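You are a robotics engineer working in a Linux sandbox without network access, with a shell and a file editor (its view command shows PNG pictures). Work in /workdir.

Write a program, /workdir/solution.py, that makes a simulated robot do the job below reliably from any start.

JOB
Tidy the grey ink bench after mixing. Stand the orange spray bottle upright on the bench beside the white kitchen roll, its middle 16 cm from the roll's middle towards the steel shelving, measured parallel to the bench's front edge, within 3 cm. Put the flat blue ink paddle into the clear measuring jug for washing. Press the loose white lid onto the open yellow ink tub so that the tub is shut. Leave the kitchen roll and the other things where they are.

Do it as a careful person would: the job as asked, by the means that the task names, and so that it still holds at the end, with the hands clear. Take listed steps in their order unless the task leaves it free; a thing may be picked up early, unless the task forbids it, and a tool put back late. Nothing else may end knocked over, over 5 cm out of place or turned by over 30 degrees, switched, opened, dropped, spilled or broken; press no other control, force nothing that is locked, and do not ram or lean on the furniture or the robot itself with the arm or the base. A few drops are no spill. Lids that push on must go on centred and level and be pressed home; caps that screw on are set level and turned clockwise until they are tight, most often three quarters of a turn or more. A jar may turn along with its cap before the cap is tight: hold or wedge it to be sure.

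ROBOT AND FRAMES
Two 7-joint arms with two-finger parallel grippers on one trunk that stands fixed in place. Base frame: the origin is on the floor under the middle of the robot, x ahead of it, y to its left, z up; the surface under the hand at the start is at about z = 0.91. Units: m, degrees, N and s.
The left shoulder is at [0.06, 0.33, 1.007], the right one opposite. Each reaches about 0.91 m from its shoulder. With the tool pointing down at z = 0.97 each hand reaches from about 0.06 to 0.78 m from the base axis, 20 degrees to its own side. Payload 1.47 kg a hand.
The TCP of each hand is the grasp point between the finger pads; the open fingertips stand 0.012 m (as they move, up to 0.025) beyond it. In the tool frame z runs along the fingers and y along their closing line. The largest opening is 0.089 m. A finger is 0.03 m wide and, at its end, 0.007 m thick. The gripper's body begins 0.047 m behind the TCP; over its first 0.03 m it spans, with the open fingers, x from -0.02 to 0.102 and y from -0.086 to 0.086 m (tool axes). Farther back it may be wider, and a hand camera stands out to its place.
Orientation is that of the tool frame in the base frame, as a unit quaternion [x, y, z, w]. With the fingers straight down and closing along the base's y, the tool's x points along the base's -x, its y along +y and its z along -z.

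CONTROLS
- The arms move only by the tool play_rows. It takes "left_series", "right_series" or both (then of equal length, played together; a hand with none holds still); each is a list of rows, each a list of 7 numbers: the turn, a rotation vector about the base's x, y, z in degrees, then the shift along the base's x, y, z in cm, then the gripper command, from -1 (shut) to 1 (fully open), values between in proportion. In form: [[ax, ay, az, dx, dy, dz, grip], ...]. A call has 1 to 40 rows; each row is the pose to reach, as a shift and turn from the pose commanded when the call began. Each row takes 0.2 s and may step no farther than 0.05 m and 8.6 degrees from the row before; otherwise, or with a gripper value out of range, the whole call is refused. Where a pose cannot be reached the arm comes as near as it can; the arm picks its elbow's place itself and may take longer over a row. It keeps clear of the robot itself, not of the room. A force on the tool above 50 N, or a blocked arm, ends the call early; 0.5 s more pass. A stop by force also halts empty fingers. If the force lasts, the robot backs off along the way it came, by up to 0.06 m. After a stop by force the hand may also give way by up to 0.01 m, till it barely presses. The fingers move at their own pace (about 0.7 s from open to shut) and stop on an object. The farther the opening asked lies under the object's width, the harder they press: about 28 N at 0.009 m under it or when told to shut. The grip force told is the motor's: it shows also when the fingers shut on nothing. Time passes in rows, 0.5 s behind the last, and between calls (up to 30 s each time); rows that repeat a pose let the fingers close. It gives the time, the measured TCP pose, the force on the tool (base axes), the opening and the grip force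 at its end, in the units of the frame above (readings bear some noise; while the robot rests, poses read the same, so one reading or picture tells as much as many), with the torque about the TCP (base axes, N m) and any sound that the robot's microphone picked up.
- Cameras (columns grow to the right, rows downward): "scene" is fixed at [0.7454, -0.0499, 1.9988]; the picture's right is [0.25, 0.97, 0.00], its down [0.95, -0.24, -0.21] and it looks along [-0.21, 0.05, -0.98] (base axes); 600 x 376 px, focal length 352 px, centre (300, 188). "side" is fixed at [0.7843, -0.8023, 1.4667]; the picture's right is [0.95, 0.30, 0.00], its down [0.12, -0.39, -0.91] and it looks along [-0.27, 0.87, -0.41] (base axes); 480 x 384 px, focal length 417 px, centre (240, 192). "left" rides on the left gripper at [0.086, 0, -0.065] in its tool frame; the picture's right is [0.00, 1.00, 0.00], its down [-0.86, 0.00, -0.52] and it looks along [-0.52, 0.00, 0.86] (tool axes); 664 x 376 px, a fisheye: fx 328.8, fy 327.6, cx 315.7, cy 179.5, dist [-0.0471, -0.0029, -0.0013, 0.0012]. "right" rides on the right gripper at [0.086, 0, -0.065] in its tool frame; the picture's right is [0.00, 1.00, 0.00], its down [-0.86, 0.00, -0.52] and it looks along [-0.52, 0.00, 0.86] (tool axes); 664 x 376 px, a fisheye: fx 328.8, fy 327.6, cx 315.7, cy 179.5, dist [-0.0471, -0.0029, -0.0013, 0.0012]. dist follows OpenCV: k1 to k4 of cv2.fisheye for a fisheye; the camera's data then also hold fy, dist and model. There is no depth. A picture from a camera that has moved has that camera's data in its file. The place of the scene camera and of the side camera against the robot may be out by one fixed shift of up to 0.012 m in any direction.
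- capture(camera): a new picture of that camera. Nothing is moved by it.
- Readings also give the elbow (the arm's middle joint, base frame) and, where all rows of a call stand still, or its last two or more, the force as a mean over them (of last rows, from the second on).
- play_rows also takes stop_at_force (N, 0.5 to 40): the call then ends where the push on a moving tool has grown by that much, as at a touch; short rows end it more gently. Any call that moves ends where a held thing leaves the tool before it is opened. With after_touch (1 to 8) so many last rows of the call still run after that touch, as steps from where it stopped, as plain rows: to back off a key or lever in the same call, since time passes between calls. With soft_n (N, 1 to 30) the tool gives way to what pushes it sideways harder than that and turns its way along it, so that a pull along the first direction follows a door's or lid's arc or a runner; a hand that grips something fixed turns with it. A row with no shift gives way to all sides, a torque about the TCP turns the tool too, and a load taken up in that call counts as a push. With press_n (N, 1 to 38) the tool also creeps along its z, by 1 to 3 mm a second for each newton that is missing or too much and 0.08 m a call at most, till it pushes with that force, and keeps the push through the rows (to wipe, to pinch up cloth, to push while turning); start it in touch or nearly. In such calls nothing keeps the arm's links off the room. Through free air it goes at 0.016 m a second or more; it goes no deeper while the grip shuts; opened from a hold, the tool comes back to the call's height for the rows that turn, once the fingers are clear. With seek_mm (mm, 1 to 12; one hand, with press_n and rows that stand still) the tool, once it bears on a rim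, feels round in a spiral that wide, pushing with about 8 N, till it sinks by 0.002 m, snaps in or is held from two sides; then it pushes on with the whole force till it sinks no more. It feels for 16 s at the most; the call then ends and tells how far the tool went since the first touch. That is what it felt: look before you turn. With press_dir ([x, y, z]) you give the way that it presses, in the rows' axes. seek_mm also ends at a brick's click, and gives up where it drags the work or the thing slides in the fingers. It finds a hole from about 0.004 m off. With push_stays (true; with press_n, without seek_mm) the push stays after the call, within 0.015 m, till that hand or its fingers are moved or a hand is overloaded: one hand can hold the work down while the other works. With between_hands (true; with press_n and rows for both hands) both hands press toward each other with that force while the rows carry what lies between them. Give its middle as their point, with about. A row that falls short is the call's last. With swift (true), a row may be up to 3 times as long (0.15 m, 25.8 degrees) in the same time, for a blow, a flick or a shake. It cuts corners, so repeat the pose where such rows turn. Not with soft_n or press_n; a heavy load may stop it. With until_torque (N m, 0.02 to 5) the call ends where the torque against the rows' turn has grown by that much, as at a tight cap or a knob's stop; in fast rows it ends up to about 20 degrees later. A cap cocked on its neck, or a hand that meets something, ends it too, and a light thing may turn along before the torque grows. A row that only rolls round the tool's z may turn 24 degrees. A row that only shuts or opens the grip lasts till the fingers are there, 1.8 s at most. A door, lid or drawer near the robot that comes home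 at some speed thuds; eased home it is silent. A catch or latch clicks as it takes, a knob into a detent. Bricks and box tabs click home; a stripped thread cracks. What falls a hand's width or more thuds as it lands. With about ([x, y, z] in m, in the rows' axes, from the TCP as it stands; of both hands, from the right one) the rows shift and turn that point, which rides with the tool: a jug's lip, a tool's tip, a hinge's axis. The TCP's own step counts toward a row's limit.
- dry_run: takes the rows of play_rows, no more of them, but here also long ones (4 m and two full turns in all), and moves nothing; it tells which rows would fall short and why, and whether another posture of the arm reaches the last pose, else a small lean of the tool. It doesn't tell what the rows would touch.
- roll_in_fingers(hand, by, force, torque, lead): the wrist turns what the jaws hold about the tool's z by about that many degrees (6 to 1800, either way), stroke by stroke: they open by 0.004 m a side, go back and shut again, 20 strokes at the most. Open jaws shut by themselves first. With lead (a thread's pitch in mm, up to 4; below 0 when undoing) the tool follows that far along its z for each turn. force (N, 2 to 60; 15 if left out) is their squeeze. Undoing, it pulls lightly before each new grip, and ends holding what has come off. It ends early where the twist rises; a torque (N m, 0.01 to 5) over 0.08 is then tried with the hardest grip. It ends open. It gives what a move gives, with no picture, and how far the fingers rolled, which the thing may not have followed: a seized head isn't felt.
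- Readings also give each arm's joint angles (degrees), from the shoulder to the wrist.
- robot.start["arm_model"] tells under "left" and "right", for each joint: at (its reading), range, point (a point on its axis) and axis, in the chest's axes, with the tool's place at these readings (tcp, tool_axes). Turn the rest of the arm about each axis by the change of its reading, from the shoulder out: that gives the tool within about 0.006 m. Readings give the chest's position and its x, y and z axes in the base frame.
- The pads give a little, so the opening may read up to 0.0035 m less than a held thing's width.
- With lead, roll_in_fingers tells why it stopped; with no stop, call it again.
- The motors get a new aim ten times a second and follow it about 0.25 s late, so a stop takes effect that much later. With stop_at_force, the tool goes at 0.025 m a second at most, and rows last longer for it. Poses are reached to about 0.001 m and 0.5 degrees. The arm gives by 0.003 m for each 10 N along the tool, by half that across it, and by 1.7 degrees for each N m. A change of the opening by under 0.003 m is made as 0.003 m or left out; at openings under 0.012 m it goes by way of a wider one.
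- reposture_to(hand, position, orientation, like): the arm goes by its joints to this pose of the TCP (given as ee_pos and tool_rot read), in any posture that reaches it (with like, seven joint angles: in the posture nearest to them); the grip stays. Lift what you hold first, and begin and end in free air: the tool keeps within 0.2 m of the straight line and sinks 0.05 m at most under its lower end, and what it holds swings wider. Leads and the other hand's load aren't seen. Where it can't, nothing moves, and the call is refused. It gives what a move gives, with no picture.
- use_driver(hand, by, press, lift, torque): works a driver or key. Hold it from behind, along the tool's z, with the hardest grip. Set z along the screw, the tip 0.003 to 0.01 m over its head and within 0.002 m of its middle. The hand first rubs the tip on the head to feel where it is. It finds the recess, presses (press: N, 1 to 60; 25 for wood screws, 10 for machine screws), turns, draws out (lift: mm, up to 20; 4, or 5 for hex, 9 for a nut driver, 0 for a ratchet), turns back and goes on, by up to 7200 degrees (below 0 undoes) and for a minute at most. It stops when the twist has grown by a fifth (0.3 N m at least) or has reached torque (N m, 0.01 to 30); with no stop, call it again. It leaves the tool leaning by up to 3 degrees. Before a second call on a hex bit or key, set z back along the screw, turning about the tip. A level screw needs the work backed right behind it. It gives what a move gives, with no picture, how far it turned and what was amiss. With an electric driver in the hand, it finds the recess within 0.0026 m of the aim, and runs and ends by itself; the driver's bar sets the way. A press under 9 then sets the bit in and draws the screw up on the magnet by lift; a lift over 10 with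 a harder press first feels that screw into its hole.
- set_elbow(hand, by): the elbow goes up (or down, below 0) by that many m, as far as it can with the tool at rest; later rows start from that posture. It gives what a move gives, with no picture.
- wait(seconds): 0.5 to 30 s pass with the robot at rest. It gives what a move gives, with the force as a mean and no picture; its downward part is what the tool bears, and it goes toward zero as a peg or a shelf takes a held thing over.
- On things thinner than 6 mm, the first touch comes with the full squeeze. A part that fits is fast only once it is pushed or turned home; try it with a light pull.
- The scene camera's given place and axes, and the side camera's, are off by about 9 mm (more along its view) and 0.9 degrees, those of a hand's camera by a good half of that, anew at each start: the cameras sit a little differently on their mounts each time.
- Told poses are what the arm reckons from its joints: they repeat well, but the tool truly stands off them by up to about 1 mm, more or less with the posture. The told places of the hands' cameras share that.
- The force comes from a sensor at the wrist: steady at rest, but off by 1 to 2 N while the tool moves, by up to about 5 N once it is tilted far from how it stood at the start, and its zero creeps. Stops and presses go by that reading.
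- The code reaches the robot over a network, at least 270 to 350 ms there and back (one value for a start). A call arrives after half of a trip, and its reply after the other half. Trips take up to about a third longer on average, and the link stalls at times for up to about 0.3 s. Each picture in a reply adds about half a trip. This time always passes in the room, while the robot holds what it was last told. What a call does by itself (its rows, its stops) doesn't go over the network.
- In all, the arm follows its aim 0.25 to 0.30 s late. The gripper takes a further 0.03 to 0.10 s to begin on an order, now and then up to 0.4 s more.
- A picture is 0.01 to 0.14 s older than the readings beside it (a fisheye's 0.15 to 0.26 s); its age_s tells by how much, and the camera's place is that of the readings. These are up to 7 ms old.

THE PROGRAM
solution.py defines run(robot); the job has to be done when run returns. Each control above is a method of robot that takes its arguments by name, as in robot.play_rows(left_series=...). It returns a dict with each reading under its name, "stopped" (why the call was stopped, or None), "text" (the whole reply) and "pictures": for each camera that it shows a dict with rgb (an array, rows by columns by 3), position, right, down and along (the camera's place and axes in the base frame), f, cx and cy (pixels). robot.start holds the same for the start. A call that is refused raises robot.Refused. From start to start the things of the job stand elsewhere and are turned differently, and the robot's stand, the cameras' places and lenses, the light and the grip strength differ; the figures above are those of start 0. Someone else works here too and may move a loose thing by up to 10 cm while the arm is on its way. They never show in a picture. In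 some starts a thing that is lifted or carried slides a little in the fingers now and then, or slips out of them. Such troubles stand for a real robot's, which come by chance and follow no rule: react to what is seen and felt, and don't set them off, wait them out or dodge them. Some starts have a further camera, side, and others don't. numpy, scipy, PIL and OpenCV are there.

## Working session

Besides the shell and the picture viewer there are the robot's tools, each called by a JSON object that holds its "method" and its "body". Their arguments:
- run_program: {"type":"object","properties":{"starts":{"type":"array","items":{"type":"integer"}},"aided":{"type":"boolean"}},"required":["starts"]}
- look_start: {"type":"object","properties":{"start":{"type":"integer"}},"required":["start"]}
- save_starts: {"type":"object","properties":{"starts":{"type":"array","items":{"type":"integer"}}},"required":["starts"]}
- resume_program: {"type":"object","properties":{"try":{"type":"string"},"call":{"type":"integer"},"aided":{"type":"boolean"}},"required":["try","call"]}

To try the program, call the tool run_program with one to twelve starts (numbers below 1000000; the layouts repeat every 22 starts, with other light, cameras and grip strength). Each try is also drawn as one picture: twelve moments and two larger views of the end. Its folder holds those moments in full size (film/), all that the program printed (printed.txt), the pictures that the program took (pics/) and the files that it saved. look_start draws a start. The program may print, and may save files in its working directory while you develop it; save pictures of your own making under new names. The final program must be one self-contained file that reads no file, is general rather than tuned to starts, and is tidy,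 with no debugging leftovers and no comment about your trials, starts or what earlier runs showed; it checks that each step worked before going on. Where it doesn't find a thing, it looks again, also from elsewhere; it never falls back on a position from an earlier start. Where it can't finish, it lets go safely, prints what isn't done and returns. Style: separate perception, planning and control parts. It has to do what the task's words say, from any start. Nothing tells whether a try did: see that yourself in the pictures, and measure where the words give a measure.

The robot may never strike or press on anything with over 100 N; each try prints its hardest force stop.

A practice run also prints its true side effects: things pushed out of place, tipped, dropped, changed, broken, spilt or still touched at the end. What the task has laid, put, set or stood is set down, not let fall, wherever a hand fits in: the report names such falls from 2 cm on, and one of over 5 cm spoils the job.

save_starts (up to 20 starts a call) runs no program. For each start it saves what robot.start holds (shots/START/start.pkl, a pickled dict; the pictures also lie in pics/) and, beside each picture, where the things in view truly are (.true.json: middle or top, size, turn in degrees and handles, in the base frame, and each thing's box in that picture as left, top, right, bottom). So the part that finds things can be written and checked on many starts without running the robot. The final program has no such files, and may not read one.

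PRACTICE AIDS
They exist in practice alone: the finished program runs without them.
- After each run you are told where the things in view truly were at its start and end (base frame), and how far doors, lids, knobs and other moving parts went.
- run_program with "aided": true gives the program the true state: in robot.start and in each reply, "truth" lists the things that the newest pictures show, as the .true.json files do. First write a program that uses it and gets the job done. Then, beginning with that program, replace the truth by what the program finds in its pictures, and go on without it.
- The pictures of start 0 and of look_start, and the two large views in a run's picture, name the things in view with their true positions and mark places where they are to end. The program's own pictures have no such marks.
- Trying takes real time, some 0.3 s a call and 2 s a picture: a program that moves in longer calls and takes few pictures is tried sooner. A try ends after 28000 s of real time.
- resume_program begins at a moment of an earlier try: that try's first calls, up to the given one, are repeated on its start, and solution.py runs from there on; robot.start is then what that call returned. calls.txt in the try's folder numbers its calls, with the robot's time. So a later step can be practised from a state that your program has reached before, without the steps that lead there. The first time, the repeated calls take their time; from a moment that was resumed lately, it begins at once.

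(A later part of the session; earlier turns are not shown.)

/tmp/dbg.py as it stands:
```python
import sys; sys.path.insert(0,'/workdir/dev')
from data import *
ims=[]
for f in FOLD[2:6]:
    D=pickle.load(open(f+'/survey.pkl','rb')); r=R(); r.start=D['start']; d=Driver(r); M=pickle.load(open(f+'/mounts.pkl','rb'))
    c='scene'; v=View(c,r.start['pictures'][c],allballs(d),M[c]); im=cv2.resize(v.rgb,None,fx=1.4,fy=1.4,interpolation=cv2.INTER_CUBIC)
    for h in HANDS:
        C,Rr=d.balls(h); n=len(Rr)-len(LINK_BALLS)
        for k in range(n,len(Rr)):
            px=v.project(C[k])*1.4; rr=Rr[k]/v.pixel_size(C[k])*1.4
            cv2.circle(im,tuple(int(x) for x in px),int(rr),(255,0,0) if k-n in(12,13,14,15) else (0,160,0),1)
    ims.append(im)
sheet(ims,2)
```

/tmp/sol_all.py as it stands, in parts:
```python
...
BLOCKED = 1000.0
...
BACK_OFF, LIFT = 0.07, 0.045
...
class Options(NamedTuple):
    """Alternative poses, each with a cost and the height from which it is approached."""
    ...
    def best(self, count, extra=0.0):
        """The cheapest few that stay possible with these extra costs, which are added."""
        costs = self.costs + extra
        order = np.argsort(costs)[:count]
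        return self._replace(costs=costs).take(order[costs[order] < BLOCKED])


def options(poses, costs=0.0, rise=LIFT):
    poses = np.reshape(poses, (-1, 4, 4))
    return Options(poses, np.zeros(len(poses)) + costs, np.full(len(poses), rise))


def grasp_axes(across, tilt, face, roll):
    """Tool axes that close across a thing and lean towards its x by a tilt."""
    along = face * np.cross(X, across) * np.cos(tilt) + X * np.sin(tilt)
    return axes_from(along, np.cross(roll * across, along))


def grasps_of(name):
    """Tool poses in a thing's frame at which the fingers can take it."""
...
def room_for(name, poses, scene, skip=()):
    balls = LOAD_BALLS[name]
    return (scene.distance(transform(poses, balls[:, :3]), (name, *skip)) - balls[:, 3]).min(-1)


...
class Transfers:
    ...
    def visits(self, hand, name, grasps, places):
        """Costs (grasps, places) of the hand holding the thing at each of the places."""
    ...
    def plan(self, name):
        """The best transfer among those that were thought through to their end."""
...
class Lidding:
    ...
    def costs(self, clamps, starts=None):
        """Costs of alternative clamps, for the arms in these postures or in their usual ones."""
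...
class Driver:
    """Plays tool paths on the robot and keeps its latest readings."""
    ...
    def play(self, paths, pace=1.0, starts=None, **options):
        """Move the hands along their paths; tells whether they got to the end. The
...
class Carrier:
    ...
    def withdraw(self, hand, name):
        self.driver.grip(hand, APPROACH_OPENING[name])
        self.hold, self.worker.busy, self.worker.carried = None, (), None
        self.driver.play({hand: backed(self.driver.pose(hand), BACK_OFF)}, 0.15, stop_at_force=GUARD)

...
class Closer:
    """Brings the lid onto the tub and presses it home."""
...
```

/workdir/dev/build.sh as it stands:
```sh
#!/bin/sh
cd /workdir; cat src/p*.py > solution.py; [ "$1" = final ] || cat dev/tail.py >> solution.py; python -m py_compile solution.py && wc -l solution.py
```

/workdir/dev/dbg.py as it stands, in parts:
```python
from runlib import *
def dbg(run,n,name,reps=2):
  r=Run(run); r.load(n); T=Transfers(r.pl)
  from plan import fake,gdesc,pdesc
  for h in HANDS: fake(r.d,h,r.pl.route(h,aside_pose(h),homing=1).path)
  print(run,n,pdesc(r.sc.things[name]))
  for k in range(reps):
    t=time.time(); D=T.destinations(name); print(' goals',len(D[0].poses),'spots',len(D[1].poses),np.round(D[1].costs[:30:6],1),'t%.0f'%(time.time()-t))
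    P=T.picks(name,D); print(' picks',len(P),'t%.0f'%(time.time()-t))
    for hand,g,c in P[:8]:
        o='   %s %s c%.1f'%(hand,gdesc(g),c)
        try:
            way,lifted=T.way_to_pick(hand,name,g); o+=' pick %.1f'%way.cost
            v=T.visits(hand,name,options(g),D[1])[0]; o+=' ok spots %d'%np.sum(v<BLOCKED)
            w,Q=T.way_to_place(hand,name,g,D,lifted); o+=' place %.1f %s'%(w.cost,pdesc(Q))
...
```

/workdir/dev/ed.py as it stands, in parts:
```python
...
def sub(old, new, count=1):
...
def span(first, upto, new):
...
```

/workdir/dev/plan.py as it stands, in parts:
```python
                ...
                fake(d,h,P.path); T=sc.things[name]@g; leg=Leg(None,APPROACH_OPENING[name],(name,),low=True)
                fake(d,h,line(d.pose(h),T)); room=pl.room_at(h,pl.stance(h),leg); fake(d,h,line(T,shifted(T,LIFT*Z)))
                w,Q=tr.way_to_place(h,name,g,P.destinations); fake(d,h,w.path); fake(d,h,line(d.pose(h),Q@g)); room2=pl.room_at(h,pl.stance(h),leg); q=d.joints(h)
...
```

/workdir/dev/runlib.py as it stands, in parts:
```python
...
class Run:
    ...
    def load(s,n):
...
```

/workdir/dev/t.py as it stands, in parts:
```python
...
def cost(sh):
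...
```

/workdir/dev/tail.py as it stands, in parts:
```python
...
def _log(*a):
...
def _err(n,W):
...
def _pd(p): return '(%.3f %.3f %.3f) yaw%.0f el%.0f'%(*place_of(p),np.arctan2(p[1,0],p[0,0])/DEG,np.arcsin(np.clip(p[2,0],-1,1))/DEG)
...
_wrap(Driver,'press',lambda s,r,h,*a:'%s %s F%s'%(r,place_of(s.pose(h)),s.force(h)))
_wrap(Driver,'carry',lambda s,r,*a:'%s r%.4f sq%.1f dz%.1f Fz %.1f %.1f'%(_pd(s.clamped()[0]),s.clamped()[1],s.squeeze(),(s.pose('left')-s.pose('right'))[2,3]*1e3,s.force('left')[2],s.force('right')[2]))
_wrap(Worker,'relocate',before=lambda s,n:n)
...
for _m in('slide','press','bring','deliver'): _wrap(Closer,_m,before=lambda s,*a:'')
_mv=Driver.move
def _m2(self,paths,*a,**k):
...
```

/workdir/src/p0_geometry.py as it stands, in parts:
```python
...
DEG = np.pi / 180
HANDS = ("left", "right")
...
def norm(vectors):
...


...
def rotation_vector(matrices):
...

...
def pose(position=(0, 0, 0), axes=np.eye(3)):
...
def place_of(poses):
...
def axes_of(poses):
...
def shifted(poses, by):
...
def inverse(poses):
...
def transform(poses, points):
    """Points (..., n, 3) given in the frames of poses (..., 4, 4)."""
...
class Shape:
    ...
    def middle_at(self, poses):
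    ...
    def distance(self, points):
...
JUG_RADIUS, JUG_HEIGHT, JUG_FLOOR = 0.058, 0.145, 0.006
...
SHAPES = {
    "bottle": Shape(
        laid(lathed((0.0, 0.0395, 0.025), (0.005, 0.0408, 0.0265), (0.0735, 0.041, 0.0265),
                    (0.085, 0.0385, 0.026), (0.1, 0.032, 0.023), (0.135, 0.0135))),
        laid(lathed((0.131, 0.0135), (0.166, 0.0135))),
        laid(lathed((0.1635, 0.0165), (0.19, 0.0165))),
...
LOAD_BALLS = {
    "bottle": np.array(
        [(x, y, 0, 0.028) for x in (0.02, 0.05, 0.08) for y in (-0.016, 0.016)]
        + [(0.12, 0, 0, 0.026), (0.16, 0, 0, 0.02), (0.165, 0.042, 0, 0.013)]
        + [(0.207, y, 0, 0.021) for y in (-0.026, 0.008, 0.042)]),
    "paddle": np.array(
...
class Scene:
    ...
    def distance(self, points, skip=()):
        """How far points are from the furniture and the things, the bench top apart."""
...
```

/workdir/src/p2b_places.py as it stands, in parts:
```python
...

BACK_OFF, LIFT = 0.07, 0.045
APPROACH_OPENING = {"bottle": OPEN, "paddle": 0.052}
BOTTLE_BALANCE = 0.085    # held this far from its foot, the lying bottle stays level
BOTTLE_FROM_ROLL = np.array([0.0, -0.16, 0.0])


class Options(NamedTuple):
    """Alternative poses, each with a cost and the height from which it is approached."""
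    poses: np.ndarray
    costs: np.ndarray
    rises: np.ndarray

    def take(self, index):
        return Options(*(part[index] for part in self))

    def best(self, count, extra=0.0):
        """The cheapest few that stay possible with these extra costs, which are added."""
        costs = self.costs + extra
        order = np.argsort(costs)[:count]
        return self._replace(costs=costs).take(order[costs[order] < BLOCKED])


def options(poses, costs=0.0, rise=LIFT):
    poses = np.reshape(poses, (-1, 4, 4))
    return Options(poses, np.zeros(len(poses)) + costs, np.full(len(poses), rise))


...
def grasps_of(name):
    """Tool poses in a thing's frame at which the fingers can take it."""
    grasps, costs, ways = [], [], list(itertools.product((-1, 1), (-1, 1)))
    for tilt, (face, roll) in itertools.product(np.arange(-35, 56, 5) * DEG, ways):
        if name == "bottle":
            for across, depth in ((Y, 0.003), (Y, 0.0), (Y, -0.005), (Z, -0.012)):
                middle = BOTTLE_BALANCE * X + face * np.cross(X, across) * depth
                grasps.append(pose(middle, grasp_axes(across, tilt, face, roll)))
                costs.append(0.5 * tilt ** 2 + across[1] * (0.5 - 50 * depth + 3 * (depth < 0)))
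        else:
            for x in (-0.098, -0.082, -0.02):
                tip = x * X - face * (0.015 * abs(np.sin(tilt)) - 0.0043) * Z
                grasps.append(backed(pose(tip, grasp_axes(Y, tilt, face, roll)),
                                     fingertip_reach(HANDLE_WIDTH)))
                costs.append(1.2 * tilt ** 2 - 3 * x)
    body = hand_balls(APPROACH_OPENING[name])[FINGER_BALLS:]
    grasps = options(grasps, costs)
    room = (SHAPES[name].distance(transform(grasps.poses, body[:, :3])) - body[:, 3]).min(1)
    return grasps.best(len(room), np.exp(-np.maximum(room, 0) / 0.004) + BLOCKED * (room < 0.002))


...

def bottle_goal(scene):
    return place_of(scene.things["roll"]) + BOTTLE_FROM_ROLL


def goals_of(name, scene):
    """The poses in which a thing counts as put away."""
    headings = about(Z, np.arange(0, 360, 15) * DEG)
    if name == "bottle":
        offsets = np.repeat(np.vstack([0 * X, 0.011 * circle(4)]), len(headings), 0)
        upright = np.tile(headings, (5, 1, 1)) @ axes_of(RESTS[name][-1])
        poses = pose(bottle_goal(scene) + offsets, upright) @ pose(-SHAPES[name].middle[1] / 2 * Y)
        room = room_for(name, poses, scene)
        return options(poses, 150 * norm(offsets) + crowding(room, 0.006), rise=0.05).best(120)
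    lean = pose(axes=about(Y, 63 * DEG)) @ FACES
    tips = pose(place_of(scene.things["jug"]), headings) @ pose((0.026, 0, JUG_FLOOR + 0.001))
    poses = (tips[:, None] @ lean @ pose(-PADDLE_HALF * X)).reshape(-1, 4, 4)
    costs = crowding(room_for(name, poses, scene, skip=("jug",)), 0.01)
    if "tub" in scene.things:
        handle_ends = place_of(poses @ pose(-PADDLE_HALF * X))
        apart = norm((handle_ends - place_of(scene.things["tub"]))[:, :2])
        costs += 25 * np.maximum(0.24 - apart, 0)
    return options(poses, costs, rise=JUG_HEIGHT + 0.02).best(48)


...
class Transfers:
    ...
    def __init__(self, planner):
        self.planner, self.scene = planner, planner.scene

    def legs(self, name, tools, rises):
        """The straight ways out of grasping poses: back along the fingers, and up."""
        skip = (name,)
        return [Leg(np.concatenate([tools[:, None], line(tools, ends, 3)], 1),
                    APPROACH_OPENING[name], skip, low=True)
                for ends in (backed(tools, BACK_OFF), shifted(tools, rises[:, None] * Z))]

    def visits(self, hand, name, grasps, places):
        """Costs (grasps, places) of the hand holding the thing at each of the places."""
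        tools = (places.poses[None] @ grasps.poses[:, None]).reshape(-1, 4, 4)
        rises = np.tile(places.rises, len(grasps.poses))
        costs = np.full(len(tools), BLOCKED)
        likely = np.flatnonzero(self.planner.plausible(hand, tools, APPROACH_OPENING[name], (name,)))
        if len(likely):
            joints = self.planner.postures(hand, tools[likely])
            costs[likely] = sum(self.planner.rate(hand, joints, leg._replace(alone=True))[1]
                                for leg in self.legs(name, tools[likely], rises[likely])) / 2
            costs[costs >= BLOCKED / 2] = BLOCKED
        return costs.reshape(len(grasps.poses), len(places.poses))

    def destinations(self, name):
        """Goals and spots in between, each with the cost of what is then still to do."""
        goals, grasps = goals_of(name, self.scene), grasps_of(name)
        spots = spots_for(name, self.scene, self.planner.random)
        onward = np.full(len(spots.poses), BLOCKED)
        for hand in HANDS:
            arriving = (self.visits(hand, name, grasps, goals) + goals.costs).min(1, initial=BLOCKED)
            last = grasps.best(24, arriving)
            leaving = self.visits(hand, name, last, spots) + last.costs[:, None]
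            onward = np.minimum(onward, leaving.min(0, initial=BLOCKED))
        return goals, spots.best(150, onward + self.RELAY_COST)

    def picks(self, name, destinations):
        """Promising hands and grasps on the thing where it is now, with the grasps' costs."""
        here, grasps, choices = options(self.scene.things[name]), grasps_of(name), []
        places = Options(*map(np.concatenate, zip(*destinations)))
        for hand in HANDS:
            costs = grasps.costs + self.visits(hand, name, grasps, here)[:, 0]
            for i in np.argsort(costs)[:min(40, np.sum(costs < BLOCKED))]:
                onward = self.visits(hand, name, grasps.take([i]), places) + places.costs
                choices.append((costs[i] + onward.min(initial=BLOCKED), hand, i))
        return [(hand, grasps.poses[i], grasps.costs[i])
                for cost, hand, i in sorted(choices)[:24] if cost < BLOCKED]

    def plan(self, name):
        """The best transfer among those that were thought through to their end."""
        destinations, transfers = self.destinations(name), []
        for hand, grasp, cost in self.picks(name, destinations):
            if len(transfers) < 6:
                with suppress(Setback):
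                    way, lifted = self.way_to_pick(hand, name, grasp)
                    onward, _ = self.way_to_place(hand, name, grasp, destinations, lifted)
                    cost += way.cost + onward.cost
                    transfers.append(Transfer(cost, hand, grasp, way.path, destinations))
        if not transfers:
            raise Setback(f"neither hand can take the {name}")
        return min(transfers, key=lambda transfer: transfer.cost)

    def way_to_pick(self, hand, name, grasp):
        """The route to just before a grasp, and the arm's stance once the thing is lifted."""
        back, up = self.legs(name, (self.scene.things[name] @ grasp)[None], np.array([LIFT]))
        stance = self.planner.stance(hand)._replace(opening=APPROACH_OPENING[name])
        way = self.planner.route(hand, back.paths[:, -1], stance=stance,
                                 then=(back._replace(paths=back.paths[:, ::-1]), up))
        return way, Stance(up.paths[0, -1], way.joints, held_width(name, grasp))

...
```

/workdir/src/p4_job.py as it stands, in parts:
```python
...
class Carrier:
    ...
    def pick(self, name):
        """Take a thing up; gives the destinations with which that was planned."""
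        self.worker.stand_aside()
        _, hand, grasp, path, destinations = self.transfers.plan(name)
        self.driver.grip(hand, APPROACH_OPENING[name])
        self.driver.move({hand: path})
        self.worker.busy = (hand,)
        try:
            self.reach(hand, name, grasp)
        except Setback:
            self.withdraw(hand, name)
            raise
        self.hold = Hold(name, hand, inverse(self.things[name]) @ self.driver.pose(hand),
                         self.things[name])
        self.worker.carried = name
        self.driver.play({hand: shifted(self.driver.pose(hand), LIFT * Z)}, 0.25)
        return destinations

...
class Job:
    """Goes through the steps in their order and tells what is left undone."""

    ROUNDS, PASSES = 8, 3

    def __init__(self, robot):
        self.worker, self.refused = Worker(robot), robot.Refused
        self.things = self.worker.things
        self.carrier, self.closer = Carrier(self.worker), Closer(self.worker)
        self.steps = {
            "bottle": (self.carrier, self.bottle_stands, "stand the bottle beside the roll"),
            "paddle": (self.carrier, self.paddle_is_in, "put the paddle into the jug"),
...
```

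```bash
cd /workdir; ls shots | tr '\n' ' '; python - <<'EOF'
import json,glob
for s in range(22):
    fs=glob.glob(f'shots/{s}/pics/*.true.json')
    T={}
    for f in fs:
        d=json.load(open(f)); d=d if isinstance(d,list) else d.get('things',d)
        for t in d: T[t['name']]=t
    g=lambda n:('%.2f,%.2f'%tuple((T[n].get('centre') or T[n].get('top'))[:2])+('/%d'%T[n].get('yaw',0))) if n in T else '-'
    print(s,'bench',g('ink bench worktop'),'bot',g('small spray bottle'),'z%.2f'%T['small spray bottle']['centre'][2] if 'small spray bottle' in T else '','bru',g('scrubbing brush'),'roll',g('kitchen roll'),'pad',g('blue ink paddle'),'lid',g('yellow ink tub lid'),'tub',g('yellow ink tub'),'jug',g('measuring jug'))
EOF
```

```text
0 1 10 11 12 13 14 15 16 17 18 19 2 20 21 22 23 24 25 26 27 28 29 3 30 31 32 33 34 35 36 37 38 39 4 5 6 7 8 9 0 bench 0.64,0.05/-90 bot 0.83,-0.00/105 z0.93 bru 0.64,-0.01/89 roll 0.65,0.39/90 pad 0.36,0.08/90 lid 0.48,0.07/90 tub 0.39,-0.14/-159 jug 0.72,-0.24/179
1 bench 0.69,0.05/-90 bot 0.87,0.13/91 z0.93 bru - roll - pad 0.43,0.20/90 lid 0.55,0.19/90 tub 0.50,-0.16/-59 jug 0.89,-0.12/-101
2 bench 0.59,0.10/-90 bot 0.77,0.21/91 z0.93 bru - roll - pad 0.34,0.28/90 lid 0.45,0.28/90 tub 0.36,-0.08/89 jug 0.54,-0.08/-50
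3 bench 0.64,0.05/-90 bot 0.82,0.13/91 z0.93 bru - roll - pad 0.39,0.20/90 lid 0.50,0.19/90 tub 0.53,0.04/-92 jug 0.62,-0.20/168
4 bench 0.54,0.05/-90 bot 0.73,0.04/56 z1.00 bru 0.55,0.04/92 roll 0.53,0.40/90 pad 0.28,0.13/90 lid 0.40,0.12/90 tub 0.41,-0.12/-25 jug 0.73,-0.03/-156
5 bench 0.59,0.10/-90 bot 0.77,0.16/91 z0.93 bru - roll - pad 0.34,0.25/95 lid 0.45,0.22/90 tub 0.39,-0.09/-125 jug 0.63,-0.10/-70
6 bench 0.59,0.05/-90 bot 0.77,0.12/91 z0.93 bru - roll - pad 0.34,0.19/90 lid 0.45,0.18/90 tub 0.37,-0.09/86 jug 0.57,-0.10/97
7 bench 0.59,0.00/-90 bot 0.77,0.02/91 z0.93 bru - roll - pad 0.34,0.09/90 lid 0.45,0.08/90 tub 0.41,-0.22/172 jug 0.82,-0.27/136
8 bench 0.59,0.05/-90 bot 0.77,0.14/91 z0.93 bru - roll - pad 0.33,0.27/83 lid 0.45,0.20/90 tub 0.36,-0.02/56 jug 0.82,-0.02/-34
9 bench 0.69,0.05/-90 bot 0.87,0.08/91 z0.93 bru - roll - pad 0.52,0.36/-81 lid 0.55,0.14/90 tub 0.48,-0.14/-15 jug 0.71,-0.19/-42
10 bench 0.64,0.05/-90 bot 0.82,-0.05/81 z0.93 bru - roll - pad 0.37,0.24/-77 lid 0.50,0.02/90 tub 0.47,-0.11/90 jug 0.82,-0.18/60
11 bench 0.64,0.00/-90 bot 0.82,0.07/91 z0.93 bru - roll - pad 0.36,0.20/83 lid 0.50,0.13/90 tub 0.44,-0.07/27 jug 0.84,-0.22/-122
12 bench 0.64,0.10/-90 bot 0.82,0.14/91 z0.93 bru - roll - pad 0.39,0.21/90 lid 0.50,0.20/90 tub 0.38,-0.04/175 jug 0.57,-0.12/-3
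13 bench 0.64,0.05/-90 bot 0.82,0.09/91 z0.93 bru - roll - pad 0.48,0.35/-179 lid 0.50,0.15/90 tub 0.51,-0.10/-113 jug 0.76,-0.13/88
14 bench 0.59,0.05/-90 bot 0.79,0.17/159 z0.93 bru 0.61,0.11/89 roll 0.57,0.44/90 pad 0.39,0.44/96 lid 0.45,0.19/90 tub 0.34,-0.06/-107 jug 0.84,0.05/105
15 bench 0.64,0.10/-90 bot 0.82,0.17/91 z0.93 bru - roll - pad 0.39,0.24/90 lid 0.50,0.23/90 tub 0.51,0.08/170 jug 0.48,-0.16/105
16 bench 0.69,0.10/-90 bot 0.87,0.11/91 z0.93 bru - roll - pad 0.51,0.38/63 lid - tub 0.53,-0.15/33 jug 0.85,-0.15/70
17 bench 0.59,0.05/-90 bot 0.77,0.13/91 z0.93 bru 0.61,0.11/89 roll - pad 0.34,0.20/90 lid 0.45,0.19/90 tub 0.33,-0.14/94 jug 0.77,-0.20/-81
18 bench 0.69,0.05/-90 bot 0.87,0.11/91 z0.93 bru - roll - pad 0.41,0.31/-81 lid 0.55,0.17/90 tub 0.48,-0.07/31 jug 0.83,-0.13/-82
19 bench 0.64,0.00/-90 bot 0.82,0.28/-70 z0.93 bru 0.56,0.09/128 roll - pad 0.47,0.40/58 lid 0.42,0.20/82 tub 0.39,-0.01/25 jug 0.81,0.02/-96
20 bench 0.64,0.05/-90 bot 0.82,0.11/91 z0.93 bru - roll - pad 0.39,0.18/90 lid - tub 0.50,-0.09/0 jug 0.83,-0.09/-151
21 bench 0.59,0.10/-90 bot 0.77,0.21/91 z0.93 bru 0.61,0.19/89 roll - pad 0.31,0.29/89 lid 0.45,0.27/90 tub 0.47,0.12/102 jug 0.46,-0.11/-8
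```

```bash
cd /workdir; cat > /tmp/e7.py <<'EOF'
import sys; sys.path.insert(0,'/workdir/dev')
from ed import *
sub("BACK_OFF, LIFT = 0.07, 0.045\n","BACK_OFF = 0.07\nLIFT = np.array([-0.012, 0.0, 0.045])    # a little inwards, which spares a stretched arm\n")
sub('''    """Alternative poses, each with a cost and the height from which it is approached."""''','''    """Alternative poses, each with a cost and the offset from which it is approached."""''')
sub("return Options(poses, np.zeros(len(poses)) + costs, np.full(len(poses), rise))","return Options(poses, np.zeros(len(poses)) + costs, np.tile(rise, (len(poses), 1)))")
sub("rise=0.05).best(120)","0.05 * Z).best(120)")
sub("rise=JUG_HEIGHT + 0.02).best(48)","(JUG_HEIGHT + 0.02) * Z).best(48)")
sub("shifted(tools, rises[:, None] * Z))]","shifted(tools, rises))]")
sub("rises = np.tile(places.rises, len(grasps.poses))","rises = np.tile(places.rises, (len(grasps.poses), 1))")
sub("(self.scene.things[name] @ grasp)[None], np.array([LIFT]))","(self.scene.things[name] @ grasp)[None], LIFT)")
sub("shifted(self.driver.pose(hand), LIFT * Z)}, 0.25)","shifted(self.driver.pose(hand), LIFT)}, 0.2)")
span('''            for across, depth in ((Y, 0.003)''','''        else:
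            for x in''','''            for across, x, depth, cost in BOTTLE_GRIPS:
                middle = x * X + face * np.cross(X, across) * depth
                grasps.append(pose(middle, grasp_axes(across, tilt, face, roll)))
                costs.append(0.5 * tilt ** 2 + cost)
''')
sub('''BOTTLE_BALANCE = 0.085    # held this far from its foot, the lying bottle stays level
BOTTLE_FROM_ROLL = np.array([0.0, -0.16, 0.0])
''','''BOTTLE_FROM_ROLL = np.array([0.0, -0.16, 0.0])
# Closing line, distance from the foot, depth and cost. The bottle balances at 0.085 m.
BOTTLE_GRIPS = ((Z, 0.085, -0.012, 0.0), (Y, 0.085, 0.003, 0.35), (Y, 0.085, 0.0, 0.5),
                (Y, 0.085, -0.005, 3.5), (Y, 0.073, -0.002, 8.0))
''')
sub('''        """Goals and spots in between, each with the cost of what is then still to do."""''','''        """The goals, the spots from which one more transfer reaches a goal, and any other
        spots, each with the cost of what is then still to do."""''')
sub('''        return goals, spots.best(150, onward + self.RELAY_COST)
''','''        remote = 40 * np.abs(SHAPES[name].middle_at(spots.poses)[:, 0] - 0.5)
        return (goals, spots.best(200, onward + self.RELAY_COST),
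                spots.best(100, remote + 3 * self.RELAY_COST))
''')
sub('''        self.planner, self.scene = planner, planner.scene

    def legs(self, name, tools, rises):''','''        self.planner, self.scene = planner, planner.scene
        self.failures = []    # thing, hand and grasp of each try that came to nothing

    def legs(self, name, tools, rises):''')
span('''    def picks(self, name, destinations):''','''    def plan(self, name):''','''    def grasps(self, name, hand):
        """The grasps on a thing, those dearer that are like one that has failed."""
        grasps = grasps_of(name)
        alike = [norm(rotation_vector(axes_of(inverse(failed) @ grasps.poses))) < 12 * DEG
                 for *which, failed in self.failures if which == [name, hand]]
        return grasps._replace(costs=grasps.costs + 2 * np.sum(alike, 0))

    def picks(self, name, destinations):
        """Promising hands and grasps on the thing where it is now, with the grasps' costs."""
        here, choices = options(self.scene.things[name]), []
        places = Options(*map(np.concatenate, zip(*destinations)))
        for hand in HANDS:
            grasps = self.grasps(name, hand)
            usable = grasps.best(40, self.visits(hand, name, grasps, here)[:, 0])
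            for grasp in map(usable.take, np.arange(len(usable.poses))[:, None]):
                onward = (self.visits(hand, name, grasp, places) + places.costs).min(initial=BLOCKED)
                choices.append((grasp.costs[0] + onward, hand, grasp.poses[0], grasp.costs[0]))
        choices.sort(key=lambda choice: choice[0])
        return [choice for cost, *choice in choices[:24] if cost < BLOCKED]

''')
sub('''        except Setback:
            self.withdraw(hand, name)
            raise
''','''        except Setback:
            self.transfers.failures.append((name, hand, grasp))
            self.withdraw(hand, name)
            raise
''')
sub("ROUNDS, PASSES = 8, 3","ROUNDS, PASSES = 10, 3")
EOF
python /tmp/e7.py; cd dev; python dbg.py bottle 015_start9:22;  sed -i 's/shifted(T,LIFT\*Z)/shifted(T,LIFT)/' plan.py; python plan.py
```

```text
015_start9 22 (0.76 0.08 0.94) yaw2 el-5
 goals 120 spots 137 [ 9.4  9.6  9.7  9.8 10. ] t2
 picks 4 t2
   left x0.085 z0.000 tilt35 cam+1 c1.9 pick 2.0 ok spots 2 place 34.5 (0.41 0.03 0.94) yaw-5 el-5
   left x0.085 z-0.005 tilt35 cam+1 c4.5 pick 1.7 ok spots 2 place 32.5 (0.41 0.03 0.94) yaw-5 el-5
   left x0.085 z-0.005 tilt40 cam+1 c5.6 pick 3.5 ok spots 2 place 31.9 (0.41 0.02 0.94) yaw2 el-5
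   left x0.073 z-0.002 tilt35 cam+1 c10.4 pick 4.3 ok spots 2 place 33.0 (0.41 0.03 0.94) yaw-5 el-5
 goals 120 spots 136 [9.4 9.6 9.6 9.8 9.9] t2
 picks 4 t2
   left x0.085 z0.000 tilt35 cam+1 c1.9 pick 2.0 ok spots 9 place 37.2 (0.41 0.04 0.94) yaw-13 el-5
   left x0.085 z-0.005 tilt35 cam+1 c4.5 pick 1.7 ok spots 10 place 35.1 (0.40 0.04 0.94) yaw-12 el-5
   left x0.085 z-0.005 tilt40 cam+1 c5.6 pick 3.5 ok spots 9 place 33.4 (0.41 0.03 0.94) yaw-2 el-5
   left x0.073 z-0.002 tilt35 cam+1 c10.4 pick 4.3 ok spots 9 place 33.2 (0.40 0.04 0.94) yaw-12 el-5
110 bottle right c27.7 w23.3 x0.085 z0.000 tilt35 cam+1 room 31 -> (0.47 0.21 0.94) yaw95 el-5 room 37 [ 32  46  30  72  -1  45 -44] [ 14 -57 -24 105   1  83 -27] t8.8
110 bottle left c4.9 w2.5 x0.085 z0.003 tilt-35 cam-1 room 32 -> (0.65 0.23 0.91) yaw-120 el90 room 30 [ 35  21 -10  99 -57  69 -68] [ 15 -57 -24 105   0  83 -27] t11.9
110 paddle left c20.7 w18.6 x-0.080 z0.023 tilt-5 cam+1 room 26 -> (0.47 0.31 0.92) yaw97 el0 room 37 [  8  -6   3 129   6  56 104] [ 17 -58 -24 105  -1  83 -26] t11.3
110 paddle right c6.2 w4.3 x-0.089 z0.024 tilt15 cam-1 room 37 -> (0.76 -0.23 1.03) yaw-165 el-63 room 37 [  6  19   2  90  13  24 -17] [ 16 -57 -24 105   0  83 -27] t11.3
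111 bottle left c28.4 w24.3 x0.085 z0.000 tilt30 cam+1 room 25 -> (0.43 0.52 0.94) yaw-49 el-5 room 37 [ 16  -9 -41 134  25  48 -90] [ 10 -55 -24 105   5  83 -31] t9.6
111 bottle left c5.7 w4.0 x0.085 z0.003 tilt-15 cam+1 room 35 -> (0.68 0.29 0.91) yaw-120 el90 room 27 [ 29  26  -7 102 -79  74 125] [ 28 -62 -24 105 -10  84 -18] t11.0
111 paddle left c6.1 w4.4 x-0.109 z0.025 tilt25 cam-1 room 37 -> (0.86 -0.09 1.03) yaw-30 el-63 room 30 [ 26  51   1  72  -7 -35   5] [ 15 -57 -24 105   1  83 -27] t10.0
112 bottle left c27.7 w26.2 x0.085 z0.003 tilt15 cam+1 room 37 -> (0.53 0.15 0.94) yaw-157 el-5 room 30 [  12    4   13  118    7   65 -135] [  9 -55 -24 105   5  83 -31] t9.9
112 bottle left c9.0 w5.8 x0.085 z0.003 tilt-35 cam-1 room 33 -> (0.60 0.36 0.91) yaw-135 el90 room 21 [  9  -3  -1 130 -76  42 -71] [ 11 -56 -24 105   4  83 -30] t11.2
112 paddle right c5.2 w3.5 x-0.091 z0.025 tilt20 cam+1 room 35 -> (0.56 -0.08 1.03) yaw165 el-63 room 35 [  28   -2    7  107  -42   52 -110] [ 12 -56 -24 105   3  83 -30] t9.6
113 bottle left c23.4 w21.6 x0.085 z0.000 tilt25 cam+1 room 34 -> (0.49 0.41 0.94) yaw-37 el-5 room 28 [  2   0 -10 128  22  40 -60] [  3 -53 -23 105  11  84 -36] t9.3
113 bottle left c5.9 w3.3 x0.085 z0.003 tilt-35 cam-1 room 35 -> (0.62 0.37 0.91) yaw-105 el90 room 28 [  3  17  13 104 -62  75 -63] [  9 -55 -24 105   5  83 -31] t10.0
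113 paddle right c7.0 w4.0 x-0.086 z0.024 tilt10 cam-1 room 27 -> (0.66 -0.19 1.03) yaw-150 el-63 room 37 [ 22   2  -9 113  45  19 -54] [  7 -54 -23 105   7  83 -33] t11.0
114 bottle there is nowhere to put the bottle as it is held
114 paddle right c10.0 w6.9 x-0.109 z0.025 tilt25 cam-1 room 37 -> (0.73 -0.06 1.03) yaw75 el-63 room 37 [ -21   32   26   89   88   71 -120] [-20 -46 -19 104  27  90 -49] t12.0
115 bottle left c27.2 w25.3 x0.085 z0.000 tilt15 cam+1 room 37 -> (0.75 0.28 0.94) yaw160 el-5 room 34 [ 22  44 -33  64  18  87 152] [ 15 -57 -24 105   1  83 -27] t9.9
115 bottle left c8.0 w3.7 x0.085 z0.000 tilt-35 cam-1 room 21 -> (0.57 0.33 0.91) yaw-120 el90 room 21 [ 27   1  -8 124 -65  62 -64] [ 22 -60 -24 105  -5  83 -22] t10.8
115 paddle right c5.7 w3.4 x-0.105 z0.024 tilt15 cam+1 room 20 -> (0.66 -0.09 1.03) yaw180 el-63 room 37 [  22    9    3   99  -36   33 -131] [  6 -54 -23 105   8  84 -33] t12.3
116 bottle left c25.8 w23.5 x0.085 z0.003 tilt15 cam+1 room 37 -> (0.34 0.47 0.94) yaw-40 el-5 room 37 [  2 -26 -20 149   0  51 -56] [  1 -52 -23 105  12  84 -37] t9.7
116 bottle left c7.8 w3.7 x0.085 z0.003 tilt-35 cam-1 room 30 -> (0.59 0.31 0.91) yaw-120 el90 room 21 [ 23   5  -2 119 -64  64 -65] [ 14 -57 -24 105   1  83 -27] t10.1
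116 paddle right c5.8 w3.8 x-0.105 z0.024 tilt15 cam+1 room 28 -> (0.60 -0.12 1.03) yaw180 el-63 room 37 [  31   -3   -7  113  -37   30 -130] [  7 -54 -23 105   7  83 -33] t10.0
117 bottle left c26.7 w26.0 x0.085 z0.000 tilt20 cam+1 room 37 -> (0.44 0.21 0.94) yaw94 el-5 room 37 [ 22 -13  -8 136 -18  63 117] [ 27 -62 -24 105 -10  84 -18] t10.9
117 bottle left c9.2 w6.3 x0.085 z0.003 tilt-30 cam-1 room 25 -> (0.59 0.21 0.91) yaw-120 el90 room 11 [ 54  17 -23 108 -58  72 -61] [ 34 -65 -23 105 -16  85 -13] t12.0
117 paddle right c8.0 w5.6 x-0.109 z0.025 tilt25 cam+1 room 37 -> (0.81 -0.26 1.03) yaw-45 el-63 room 37 [ 33  31  -7  86 -97  73 -61] [ 17 -58 -24 105  -1  83 -25] t9.6
118 bottle left c27.1 w25.4 x0.085 z0.003 tilt20 cam+1 room 24 -> (0.55 -0.06 0.94) yaw-84 el-5 room 37 [ 34  36  10  76   5  57 -45] [  9 -55 -24 105   5  83 -31] t10.0
118 bottle right c10.7 w7.6 x0.085 z0.003 tilt-35 cam-1 room 37 -> (0.60 0.28 0.91) yaw-135 el90 room 21 [  26   49   32   71  -69   17 -130] [  8 -55 -24 105   6  83 -32] t11.9
118 paddle left c9.9 w7.3 x-0.105 z0.024 tilt15 cam+1 room 26 -> (0.78 -0.03 1.03) yaw30 el-63 room 37 [  38   54   19   59 -119   91  -69] [ 11 -56 -24 105   4  83 -30] t10.0
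119 bottle left c40.1 w34.9 x0.085 z0.000 tilt35 cam+1 room 16 -> (0.42 0.04 0.94) yaw-10 el-5 room 9 [ 44   2  -7 130 -33  24  54] [ 32 -64 -24 105 -14  85 -14] t8.0
119 bottle left c13.8 w5.2 x0.085 z0.000 tilt-15 cam+1 room 7 -> (0.67 0.25 0.91) yaw-120 el90 room 30 [ 53  31 -31  99 -67  69 122] [ 59 -73 -17 103 -37  96   5] t11.9
119 paddle left c15.4 w18.5 x-0.086 z0.024 tilt10 cam+1 room 37 -> (0.46 0.36 0.92) yaw92 el0 room 37 [ 54 -11 -39 131 -19  62 117] [ 47 -69 -21 104 -27  90  -4] t18.8
119 paddle right c5.8 w3.4 x-0.091 z0.025 tilt20 cam-1 room 37 -> (0.73 -0.18 1.03) yaw-165 el-63 room 37 [16 16 -4 91  5 30 -5] [ 13 -57 -24 105   2  83 -28] t11.1
120 bottle left c34.9 w26.3 x0.085 z-0.005 tilt35 cam+1 room 19 -> (0.44 0.30 0.94) yaw63 el-5 room 31 [ 26 -15 -20 141 -45  51  98] [ 40 -67 -23 104 -21  87  -9] t14.4
120 bottle left c7.0 w3.7 x0.085 z0.003 tilt-35 cam-1 room 37 -> (0.63 0.14 0.91) yaw-150 el90 room 21 [ 76  16 -50 114 -59  40 -77] [ 39 -66 -23 105 -20  87  -9] t12.3
120 paddle right c8.1 w6.3 x-0.078 z0.024 tilt-10 cam-1 room 37 -> (0.84 -0.17 1.03) yaw-135 el-63 room 21 [  5  37   1  69  82  37 -95] [ 15 -57 -24 105   1  83 -27] t10.8
```

```bash
cd /workdir/dev; python dbg.py bottle 015_start4:22; cat > /tmp/d.py <<'EOF'
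import sys; sys.path.insert(0,'/workdir/dev')
from runlib import *
r=Run('015_start4'); r.load(22); sc=r.sc; W=sc.things['bottle']; b=LOAD_BALLS['bottle']
for lift in (0*Z,LIFT,.07*Z,.1*Z):
    print(np.round((sc.distance(transform(shifted(W,lift),b[:,:3]),('bottle',))-b[:,3])*1e3))
EOF
python /tmp/d.py; python runlib.py 2 015_start4:19,20,21
```

```text
015_start4 22 (0.64 0.06 0.94) yaw-5 el33
 goals 120 spots 176 [9.  9.3 9.5 9.6 9.7] t3
 picks 24 t5
   left x0.085 z-0.005 tilt-25 cam-1 c10.1 pick 13.4 ok spots 70 place 14.6 (0.52 0.24 0.91) yaw-105 el90
   left x0.073 z-0.002 tilt-30 cam-1 c12.0 pick 4.5 ok spots 68 place 21.2 (0.53 0.25 0.91) yaw-165 el90
   left x0.085 z-0.005 tilt-20 cam+1 c10.8 pick 14.3 ok spots 57 place 16.2 (0.51 0.24 0.91) yaw-90 el90
   right x0.085 z-0.005 tilt40 cam+1 c7.6 pick 8.6 ok spots 11 place 34.7 (0.32 0.33 0.94) yaw97 el-5
   right x0.085 z-0.005 tilt35 cam+1 c7.8 pick 9.4 ok spots 11 place 40.7 (0.34 0.31 0.94) yaw99 el-5
   left x0.085 z-0.005 tilt30 cam+1 c8.0 pick 9.9 ok spots 18 place 29.2 (0.30 0.59 0.94) yaw-64 el-5
   left x0.085 z-0.005 tilt25 cam+1 c8.9 pick 11.6 ok spots 22 place 28.2 (0.30 0.59 0.94) yaw-64 el-5
   left x0.073 z-0.002 tilt-5 cam+1 c10.0 pick 4.7 ok spots 47 place 23.2 (0.69 0.36 0.94) yaw-87 el-5
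 goals 120 spots 198 [9.1 9.3 9.6 9.6 9.8] t4
 picks 24 t5
   left x0.085 z-0.005 tilt-25 cam-1 c10.1 pick 13.4 ok spots 67 place 15.8 (0.52 0.24 0.91) yaw-105 el90
   left x0.073 z-0.002 tilt-30 cam-1 c12.0 pick 4.5 ok spots 57 place 16.4 (0.53 0.25 0.91) yaw-165 el90
   left x0.085 z-0.005 tilt-20 cam+1 c10.8 pick 14.3 ok spots 58 place 15.8 (0.51 0.24 0.91) yaw-90 el90
   right x0.085 z-0.005 tilt40 cam+1 c7.6 pick 8.7 ok spots 14 place 30.7 (0.38 0.22 0.94) yaw93 el-5
   right x0.085 z-0.005 tilt35 cam+1 c7.8 pick 8.4 ok spots 18 place 30.3 (0.38 0.22 0.94) yaw93 el-5
   left x0.085 z-0.005 tilt30 cam+1 c8.0 pick 9.9 ok spots 25 place 28.9 (0.34 0.45 0.94) yaw-75 el-5
   left x0.085 z-0.005 tilt25 cam+1 c8.9 pick 11.7 ok spots 30 place 28.9 (0.34 0.45 0.94) yaw-75 el-5
   left x0.073 z-0.002 tilt-5 cam-1 c10.0 pick 4.9 ok spots 49 place 24.9 (0.68 0.30 0.94) yaw-90 el-5
[ 45.  37.  27.  17.  13.  -2.  -7.  -1. -16.   3.  -3.  -1.]
[39. 27. 31. 24. 15.  3. -8. -5. 29. 15. 25. 44.]
[41. 35. 23. 13.  9. -6. -8. 20. 54.  3. 18. 33.]
[39. 33. 21. 11.  7.  8. 22. 50. 76.  3. 18. 33.]
```

View /workdir/dev/a.png

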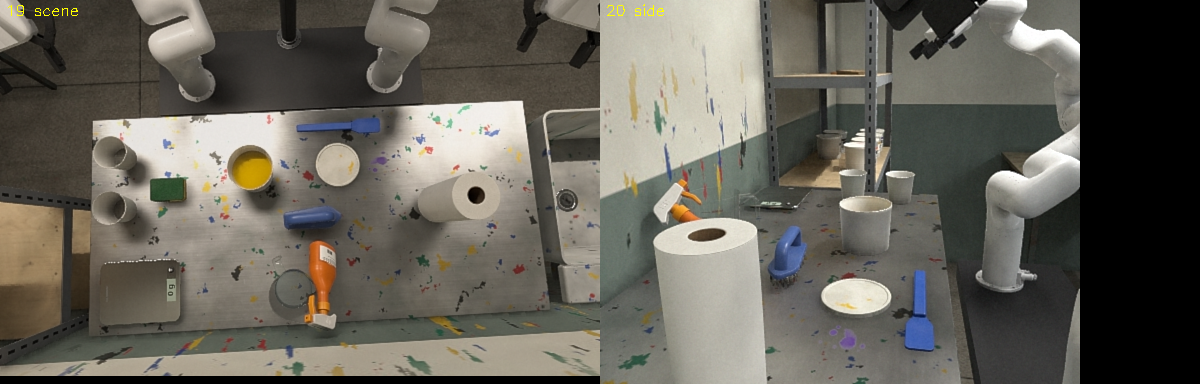

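```bash
cd /workdir; cat > /tmp/e8.py <<'EOF'
import sys; sys.path.insert(0,'/workdir/dev')
from ed import *
sub('''def bottle_goal(scene):''','''def lift_for(name, scene):
    """The least lift that frees a thing from its neighbours."""
    lifts = LIFT + np.arange(0, 0.1, 0.015)[:, None] * Z
    room = room_for(name, shifted(scene.things[name], lifts), scene)
    return lifts[np.minimum(room, 0.004).argmax()]


def bottle_goal(scene):''')
sub('''        back, up = self.legs(name, (self.scene.things[name] @ grasp)[None], LIFT)
''','''        tool = self.scene.things[name] @ grasp
        back, up = self.legs(name, tool[None], lift_for(name, self.scene))
''')
sub("here, choices = options(self.scene.things[name]), []","here, choices = options(self.scene.things[name], rise=lift_for(name, self.scene)), []")
sub('''        self.driver.play({hand: shifted(self.driver.pose(hand), LIFT)}, 0.2)''','''        self.driver.play({hand: shifted(self.driver.pose(hand), lift_for(name, self.worker.scene))}, 0.2)''')
EOF
python /tmp/e8.py; cd dev; sed -i 's/shifted(T,LIFT)/shifted(T,lift_for(name,sc))/' plan.py; python plan.py 4 4 9; sed -i "s/_wrap(Driver,'carry',lambda s,r,\*a:/_wrap(Driver,'carry',lambda s,r,*a:None if _S.get('seat') else /" tail.py; cat >> /tmp/add.py <<'EOF'
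EOF
python - <<'EOF'
s=open('/workdir/dev/tail.py').read()
s=s.replace("_mv=Driver.move","""_seat=Closer.seat
def _s2(self,tub):
    _S['seat']=1; n=_S['n']
    try: r=_seat(self,tub)
    finally: _S['seat']=0
    _log('seat',r,'calls',_S['n']-n,'moved',np.round(place_of(self.things['tub']-tub)*1e3,1),_pd(self.things['lid']),'z%.4f'%self.things['lid'][2,3],_err('tub',tub)); return r
Closer.seat=_s2
_mv=Driver.move""")
open('/workdir/dev/tail.py','w').write(s)
EOF
./build.sh
```

```text
114 bottle left c38.3 w23.2 x0.073 z-0.002 tilt-5 cam-1 room 7 -> (0.72 0.31 0.94) yaw-113 el-5 room 37 [  0  34  16  77 -20  70  87] [ 11 -56 -24 105   4  83 -30] t11.1
114 bottle left c5.7 w3.5 x0.085 z0.000 tilt-35 cam-1 room 37 -> (0.52 0.24 0.91) yaw-120 el90 room 21 [ 35   0  -2 124 -59  73 -59] [ 22 -60 -24 105  -6  83 -22] t12.0
114 paddle left c9.5 w6.4 x-0.080 z0.023 tilt-5 cam-1 room 27 -> (0.76 -0.05 1.03) yaw135 el-63 room 27 [ 34  37  -8  70  75  19 -76] [  8 -55 -24 105   6  83 -32] t11.3
114 bottle left c38.3 w23.2 x0.073 z-0.002 tilt-5 cam-1 room 7 -> (0.72 0.31 0.94) yaw-113 el-5 room 37 [  0  34  16  77 -20  70  87] [ 11 -56 -24 105   4  83 -30] t10.6
114 bottle left c5.7 w3.5 x0.085 z0.000 tilt-35 cam-1 room 37 -> (0.52 0.24 0.91) yaw-120 el90 room 21 [ 35   0  -2 124 -59  73 -59] [ 22 -60 -24 105  -6  83 -22] t11.8
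114 paddle left c9.5 w6.4 x-0.080 z0.023 tilt-5 cam-1 room 27 -> (0.76 -0.05 1.03) yaw135 el-63 room 27 [ 34  37  -8  70  75  19 -76] [  8 -55 -24 105   6  83 -32] t11.1
119 bottle left c40.1 w34.9 x0.085 z0.000 tilt35 cam+1 room 16 -> (0.42 0.04 0.94) yaw-10 el-5 room 9 [ 44   2  -7 130 -33  24  54] [ 32 -64 -24 105 -14  85 -14] t7.8
119 bottle left c13.8 w5.2 x0.085 z0.000 tilt-15 cam+1 room 7 -> (0.67 0.25 0.91) yaw-120 el90 room 30 [ 53  31 -31  99 -67  69 122] [ 59 -73 -17 103 -37  96   5] t11.5
119 paddle left c15.4 w18.5 x-0.086 z0.024 tilt10 cam+1 room 37 -> (0.46 0.36 0.92) yaw92 el0 room 37 [ 54 -11 -39 131 -19  62 117] [ 47 -69 -21 104 -27  90  -4] t18.8
119 paddle right c5.8 w3.4 x-0.091 z0.025 tilt20 cam-1 room 37 -> (0.73 -0.18 1.03) yaw-165 el-63 room 37 [16 16 -4 91  5 30 -5] [ 13 -57 -24 105   2  83 -28] t10.8
2265 solution.py
```

{"method": "run_program", "body": {"starts": [4,9,11,16], "aided": true}}

```text
start 4: the program ran to its end; ended at 1440 s after 810 calls; force stops 0; side effects: none; picture: runs/022_start4/film.png
truly, at the start (base frame, m): small spray bottle middle [0.726, 0.045, 1.003], turned 56.0 degrees; ink bench worktop top [0.538, 0.05, 0.91], turned -90.0 degrees; blue ink paddle middle [0.285, 0.131, 0.916], turned 90.0 degrees; measuring jug middle [0.73, -0.032, 0.982], turned -156.0 degrees; yellow ink tub middle [0.413, -0.124, 0.964], turned -25.0 degrees; yellow ink tub lid middle [0.4, 0.121, 0.915], turned 90.0 degrees; kitchen roll middle [0.528, 0.404, 1.025], turned 90.0 degrees; scrubbing brush middle [0.554, 0.037, 0.952], turned 92.0 degrees; sponge middle [0.45, -0.37, 0.926]
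truly, at the end (base frame, m): small spray bottle middle [0.542, 0.238, 1.022], turned 105.0 degrees; ink bench worktop top [0.538, 0.05, 0.91], turned -90.0 degrees; blue ink paddle middle [0.76, -0.045, 1.021], turned 137.0 degrees; measuring jug middle [0.729, -0.034, 0.982], turned -154.0 degrees; yellow ink tub middle [0.404, -0.121, 0.964], turned -28.0 degrees; kitchen roll middle [0.528, 0.404, 1.025], turned 90.0 degrees; mixing cup middle [0.35, -0.5, 0.955], turned 90.0 degrees; small spray bottle trigger middle [0.55, 0.208, 1.09], turned to -0.0 degrees (shut 0.0, open 20.0)
truly, parts that move: small spray bottle trigger turns from 0 (shut) to 20 (open) degrees: -0 at the start, -0 to -0 on the way, -0 at the end; kitchen scale tare button slides from 0 (shut) to 2 (open) mm: -0 at the start, -0 to -0 on the way, -0 at the end
Setback: the paddle is no longer before the fingers.
Setback: the tub is not where it was.
The bench is tidy.

start 9: the program ran to its end; ended at 715 s after 288 calls; force stops 0; side effects: none; picture: runs/022_start9/film.png
truly, at the start (base frame, m): small spray bottle middle [0.867, 0.077, 0.932], turned 91.0 degrees; ink bench worktop top [0.688, 0.05, 0.91], turned -90.0 degrees; blue ink paddle middle [0.52, 0.365, 0.916], turned -81.0 degrees; measuring jug middle [0.709, -0.194, 0.982], turned -42.0 degrees; yellow ink tub middle [0.482, -0.14, 0.964], turned -15.0 degrees; yellow ink tub lid middle [0.55, 0.137, 0.915], turned 90.0 degrees
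truly, at the end (base frame, m): small spray bottle middle [0.682, 0.253, 1.022], turned 151.0 degrees; ink bench worktop top [0.688, 0.05, 0.91], turned -90.0 degrees; blue ink paddle middle [0.675, -0.162, 1.018], turned -54.0 degrees; measuring jug middle [0.709, -0.193, 0.982], turned -42.0 degrees; yellow ink tub middle [0.479, -0.14, 0.964], turned -14.0 degrees
truly, parts that move: small spray bottle trigger turns from 0 (shut) to 20 (open) degrees: -0 at the start, -0 to -0 on the way, -0 at the end; top ink bench drawer slides from 0 (shut) to 475 (open) mm: 0 at the start, 0 to 0 on the way, 0 at the end; left ink bench cupboard door turns from 0 (shut) to 94 (open) degrees: 0 at the start, 0 to 0 on the way, 0 at the end; second ink bench drawer slides from 0 (shut) to 475 (open) mm: 0 at the start, 0 to 0 on the way, 0 at the end; kitchen scale tare button slides from 0 (shut) to 2 (open) mm: -0 at the start, -0 to -0 on the way, -0 at the end
Setback: the paddle has slipped out of the fingers.
Setback: the paddle has slipped out of the fingers.
Setback: a move was cut short: out of reach.
The bench is tidy.

start 11: the program ran to its end; ended at 496 s after 196 calls; force stops 0; side effects: none; picture: runs/022_start11/film.png
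truly, at the start (base frame, m): small spray bottle middle [0.817, 0.072, 0.932], turned 91.0 degrees; ink bench worktop top [0.638, 0.0, 0.91], turned -90.0 degrees; blue ink paddle middle [0.363, 0.202, 0.916], turned 83.0 degrees; measuring jug middle [0.839, -0.224, 0.982], turned -122.0 degrees; yellow ink tub middle [0.438, -0.07, 0.964], turned 27.0 degrees; yellow ink tub lid middle [0.5, 0.132, 0.915], turned 90.0 degrees
truly, at the end (base frame, m): small spray bottle middle [0.664, 0.324, 1.022], turned 151.0 degrees; ink bench worktop top [0.638, 0.0, 0.91], turned -90.0 degrees; blue ink paddle middle [0.824, -0.199, 1.02], turned -30.0 degrees; measuring jug middle [0.839, -0.224, 0.982], turned -122.0 degrees; yellow ink tub middle [0.437, -0.069, 0.964], turned 27.0 degrees; mixing cup middle [0.45, -0.55, 0.955], turned 90.0 degrees
truly, parts that move: kitchen scale tare button slides from 0 (shut) to 2 (open) mm: -0 at the start, -0 to -0 on the way, -0 at the end; small spray bottle trigger turns from 0 (shut) to 20 (open) degrees: -0 at the start, -0 to -0 on the way, -0 at the end; top ink bench drawer slides from 0 (shut) to 475 (open) mm: 0 at the start, 0 to 0 on the way, 0 at the end; second ink bench drawer slides from 0 (shut) to 475 (open) mm: 0 at the start, 0 to 0 on the way, 0 at the end; third ink bench drawer slides from 0 (shut) to 475 (open) mm: 0 at the start, 0 to 0 on the way, 0 at the end
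The bench is tidy.

start 16: the program ran to its end; ended at 1542 s after 707 calls; force stops 0; side effects: none; picture: runs/022_start16/film.png
truly, at the start (base frame, m): small spray bottle middle [0.867, 0.11, 0.932], turned 91.0 degrees; ink bench worktop top [0.688, 0.1, 0.91], turned -90.0 degrees; blue ink paddle middle [0.514, 0.382, 0.916], turned 63.0 degrees; measuring jug middle [0.849, -0.153, 0.982], turned 70.0 degrees; yellow ink tub middle [0.525, -0.152, 0.964], turned 33.0 degrees
truly, at the end (base frame, m): small spray bottle middle [0.698, 0.372, 1.022], turned 152.0 degrees; ink bench worktop top [0.688, 0.1, 0.91], turned -90.0 degrees; blue ink paddle middle [0.821, -0.153, 1.02], turned -31.0 degrees; measuring jug middle [0.849, -0.153, 0.982], turned 70.0 degrees; yellow ink tub middle [0.524, -0.15, 0.964], turned 33.0 degrees
truly, parts that move: small spray bottle trigger turns from 0 (shut) to 20 (open) degrees: -0 at the start, -0 to -0 on the way, -0 at the end; kitchen scale tare button slides from 0 (shut) to 2 (open) mm: -0 at the start, -0 to -0 on the way, -0 at the end; top ink bench drawer slides from 0 (shut) to 475 (open) mm: 0 at the start, 0 to 0 on the way, 0 at the end; second ink bench drawer slides from 0 (shut) to 475 (open) mm: 0 at the start, 0 to 0 on the way, 0 at the end
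Setback: the roll is not where it was.
Setback: the roll is nowhere to be seen.
Setback: the roll is nowhere to be seen.
Setback: the roll is nowhere to be seen.
Setback: the roll is nowhere to be seen.
Setback: the roll is nowhere to be seen.
Setback: the roll is nowhere to be seen.
Setback: the roll is nowhere to be seen.
Setback: the roll is nowhere to be seen.
Setback: the bottle has slipped out of the fingers.
Setback: the paddle is no longer before the fingers.
Setback: the roll is not where it was.
Setback: the roll is not where it was.
Setback: the roll is not where it was.
Setback: the roll is not where it was.
Setback: the roll is not where it was.
Setback: the roll is not where it was.
Setback: the roll is not where it was.
Setback: the roll is not where it was.
Setback: the roll is not where it was.
Setback: the roll is not where it was.
The bench is tidy.
```

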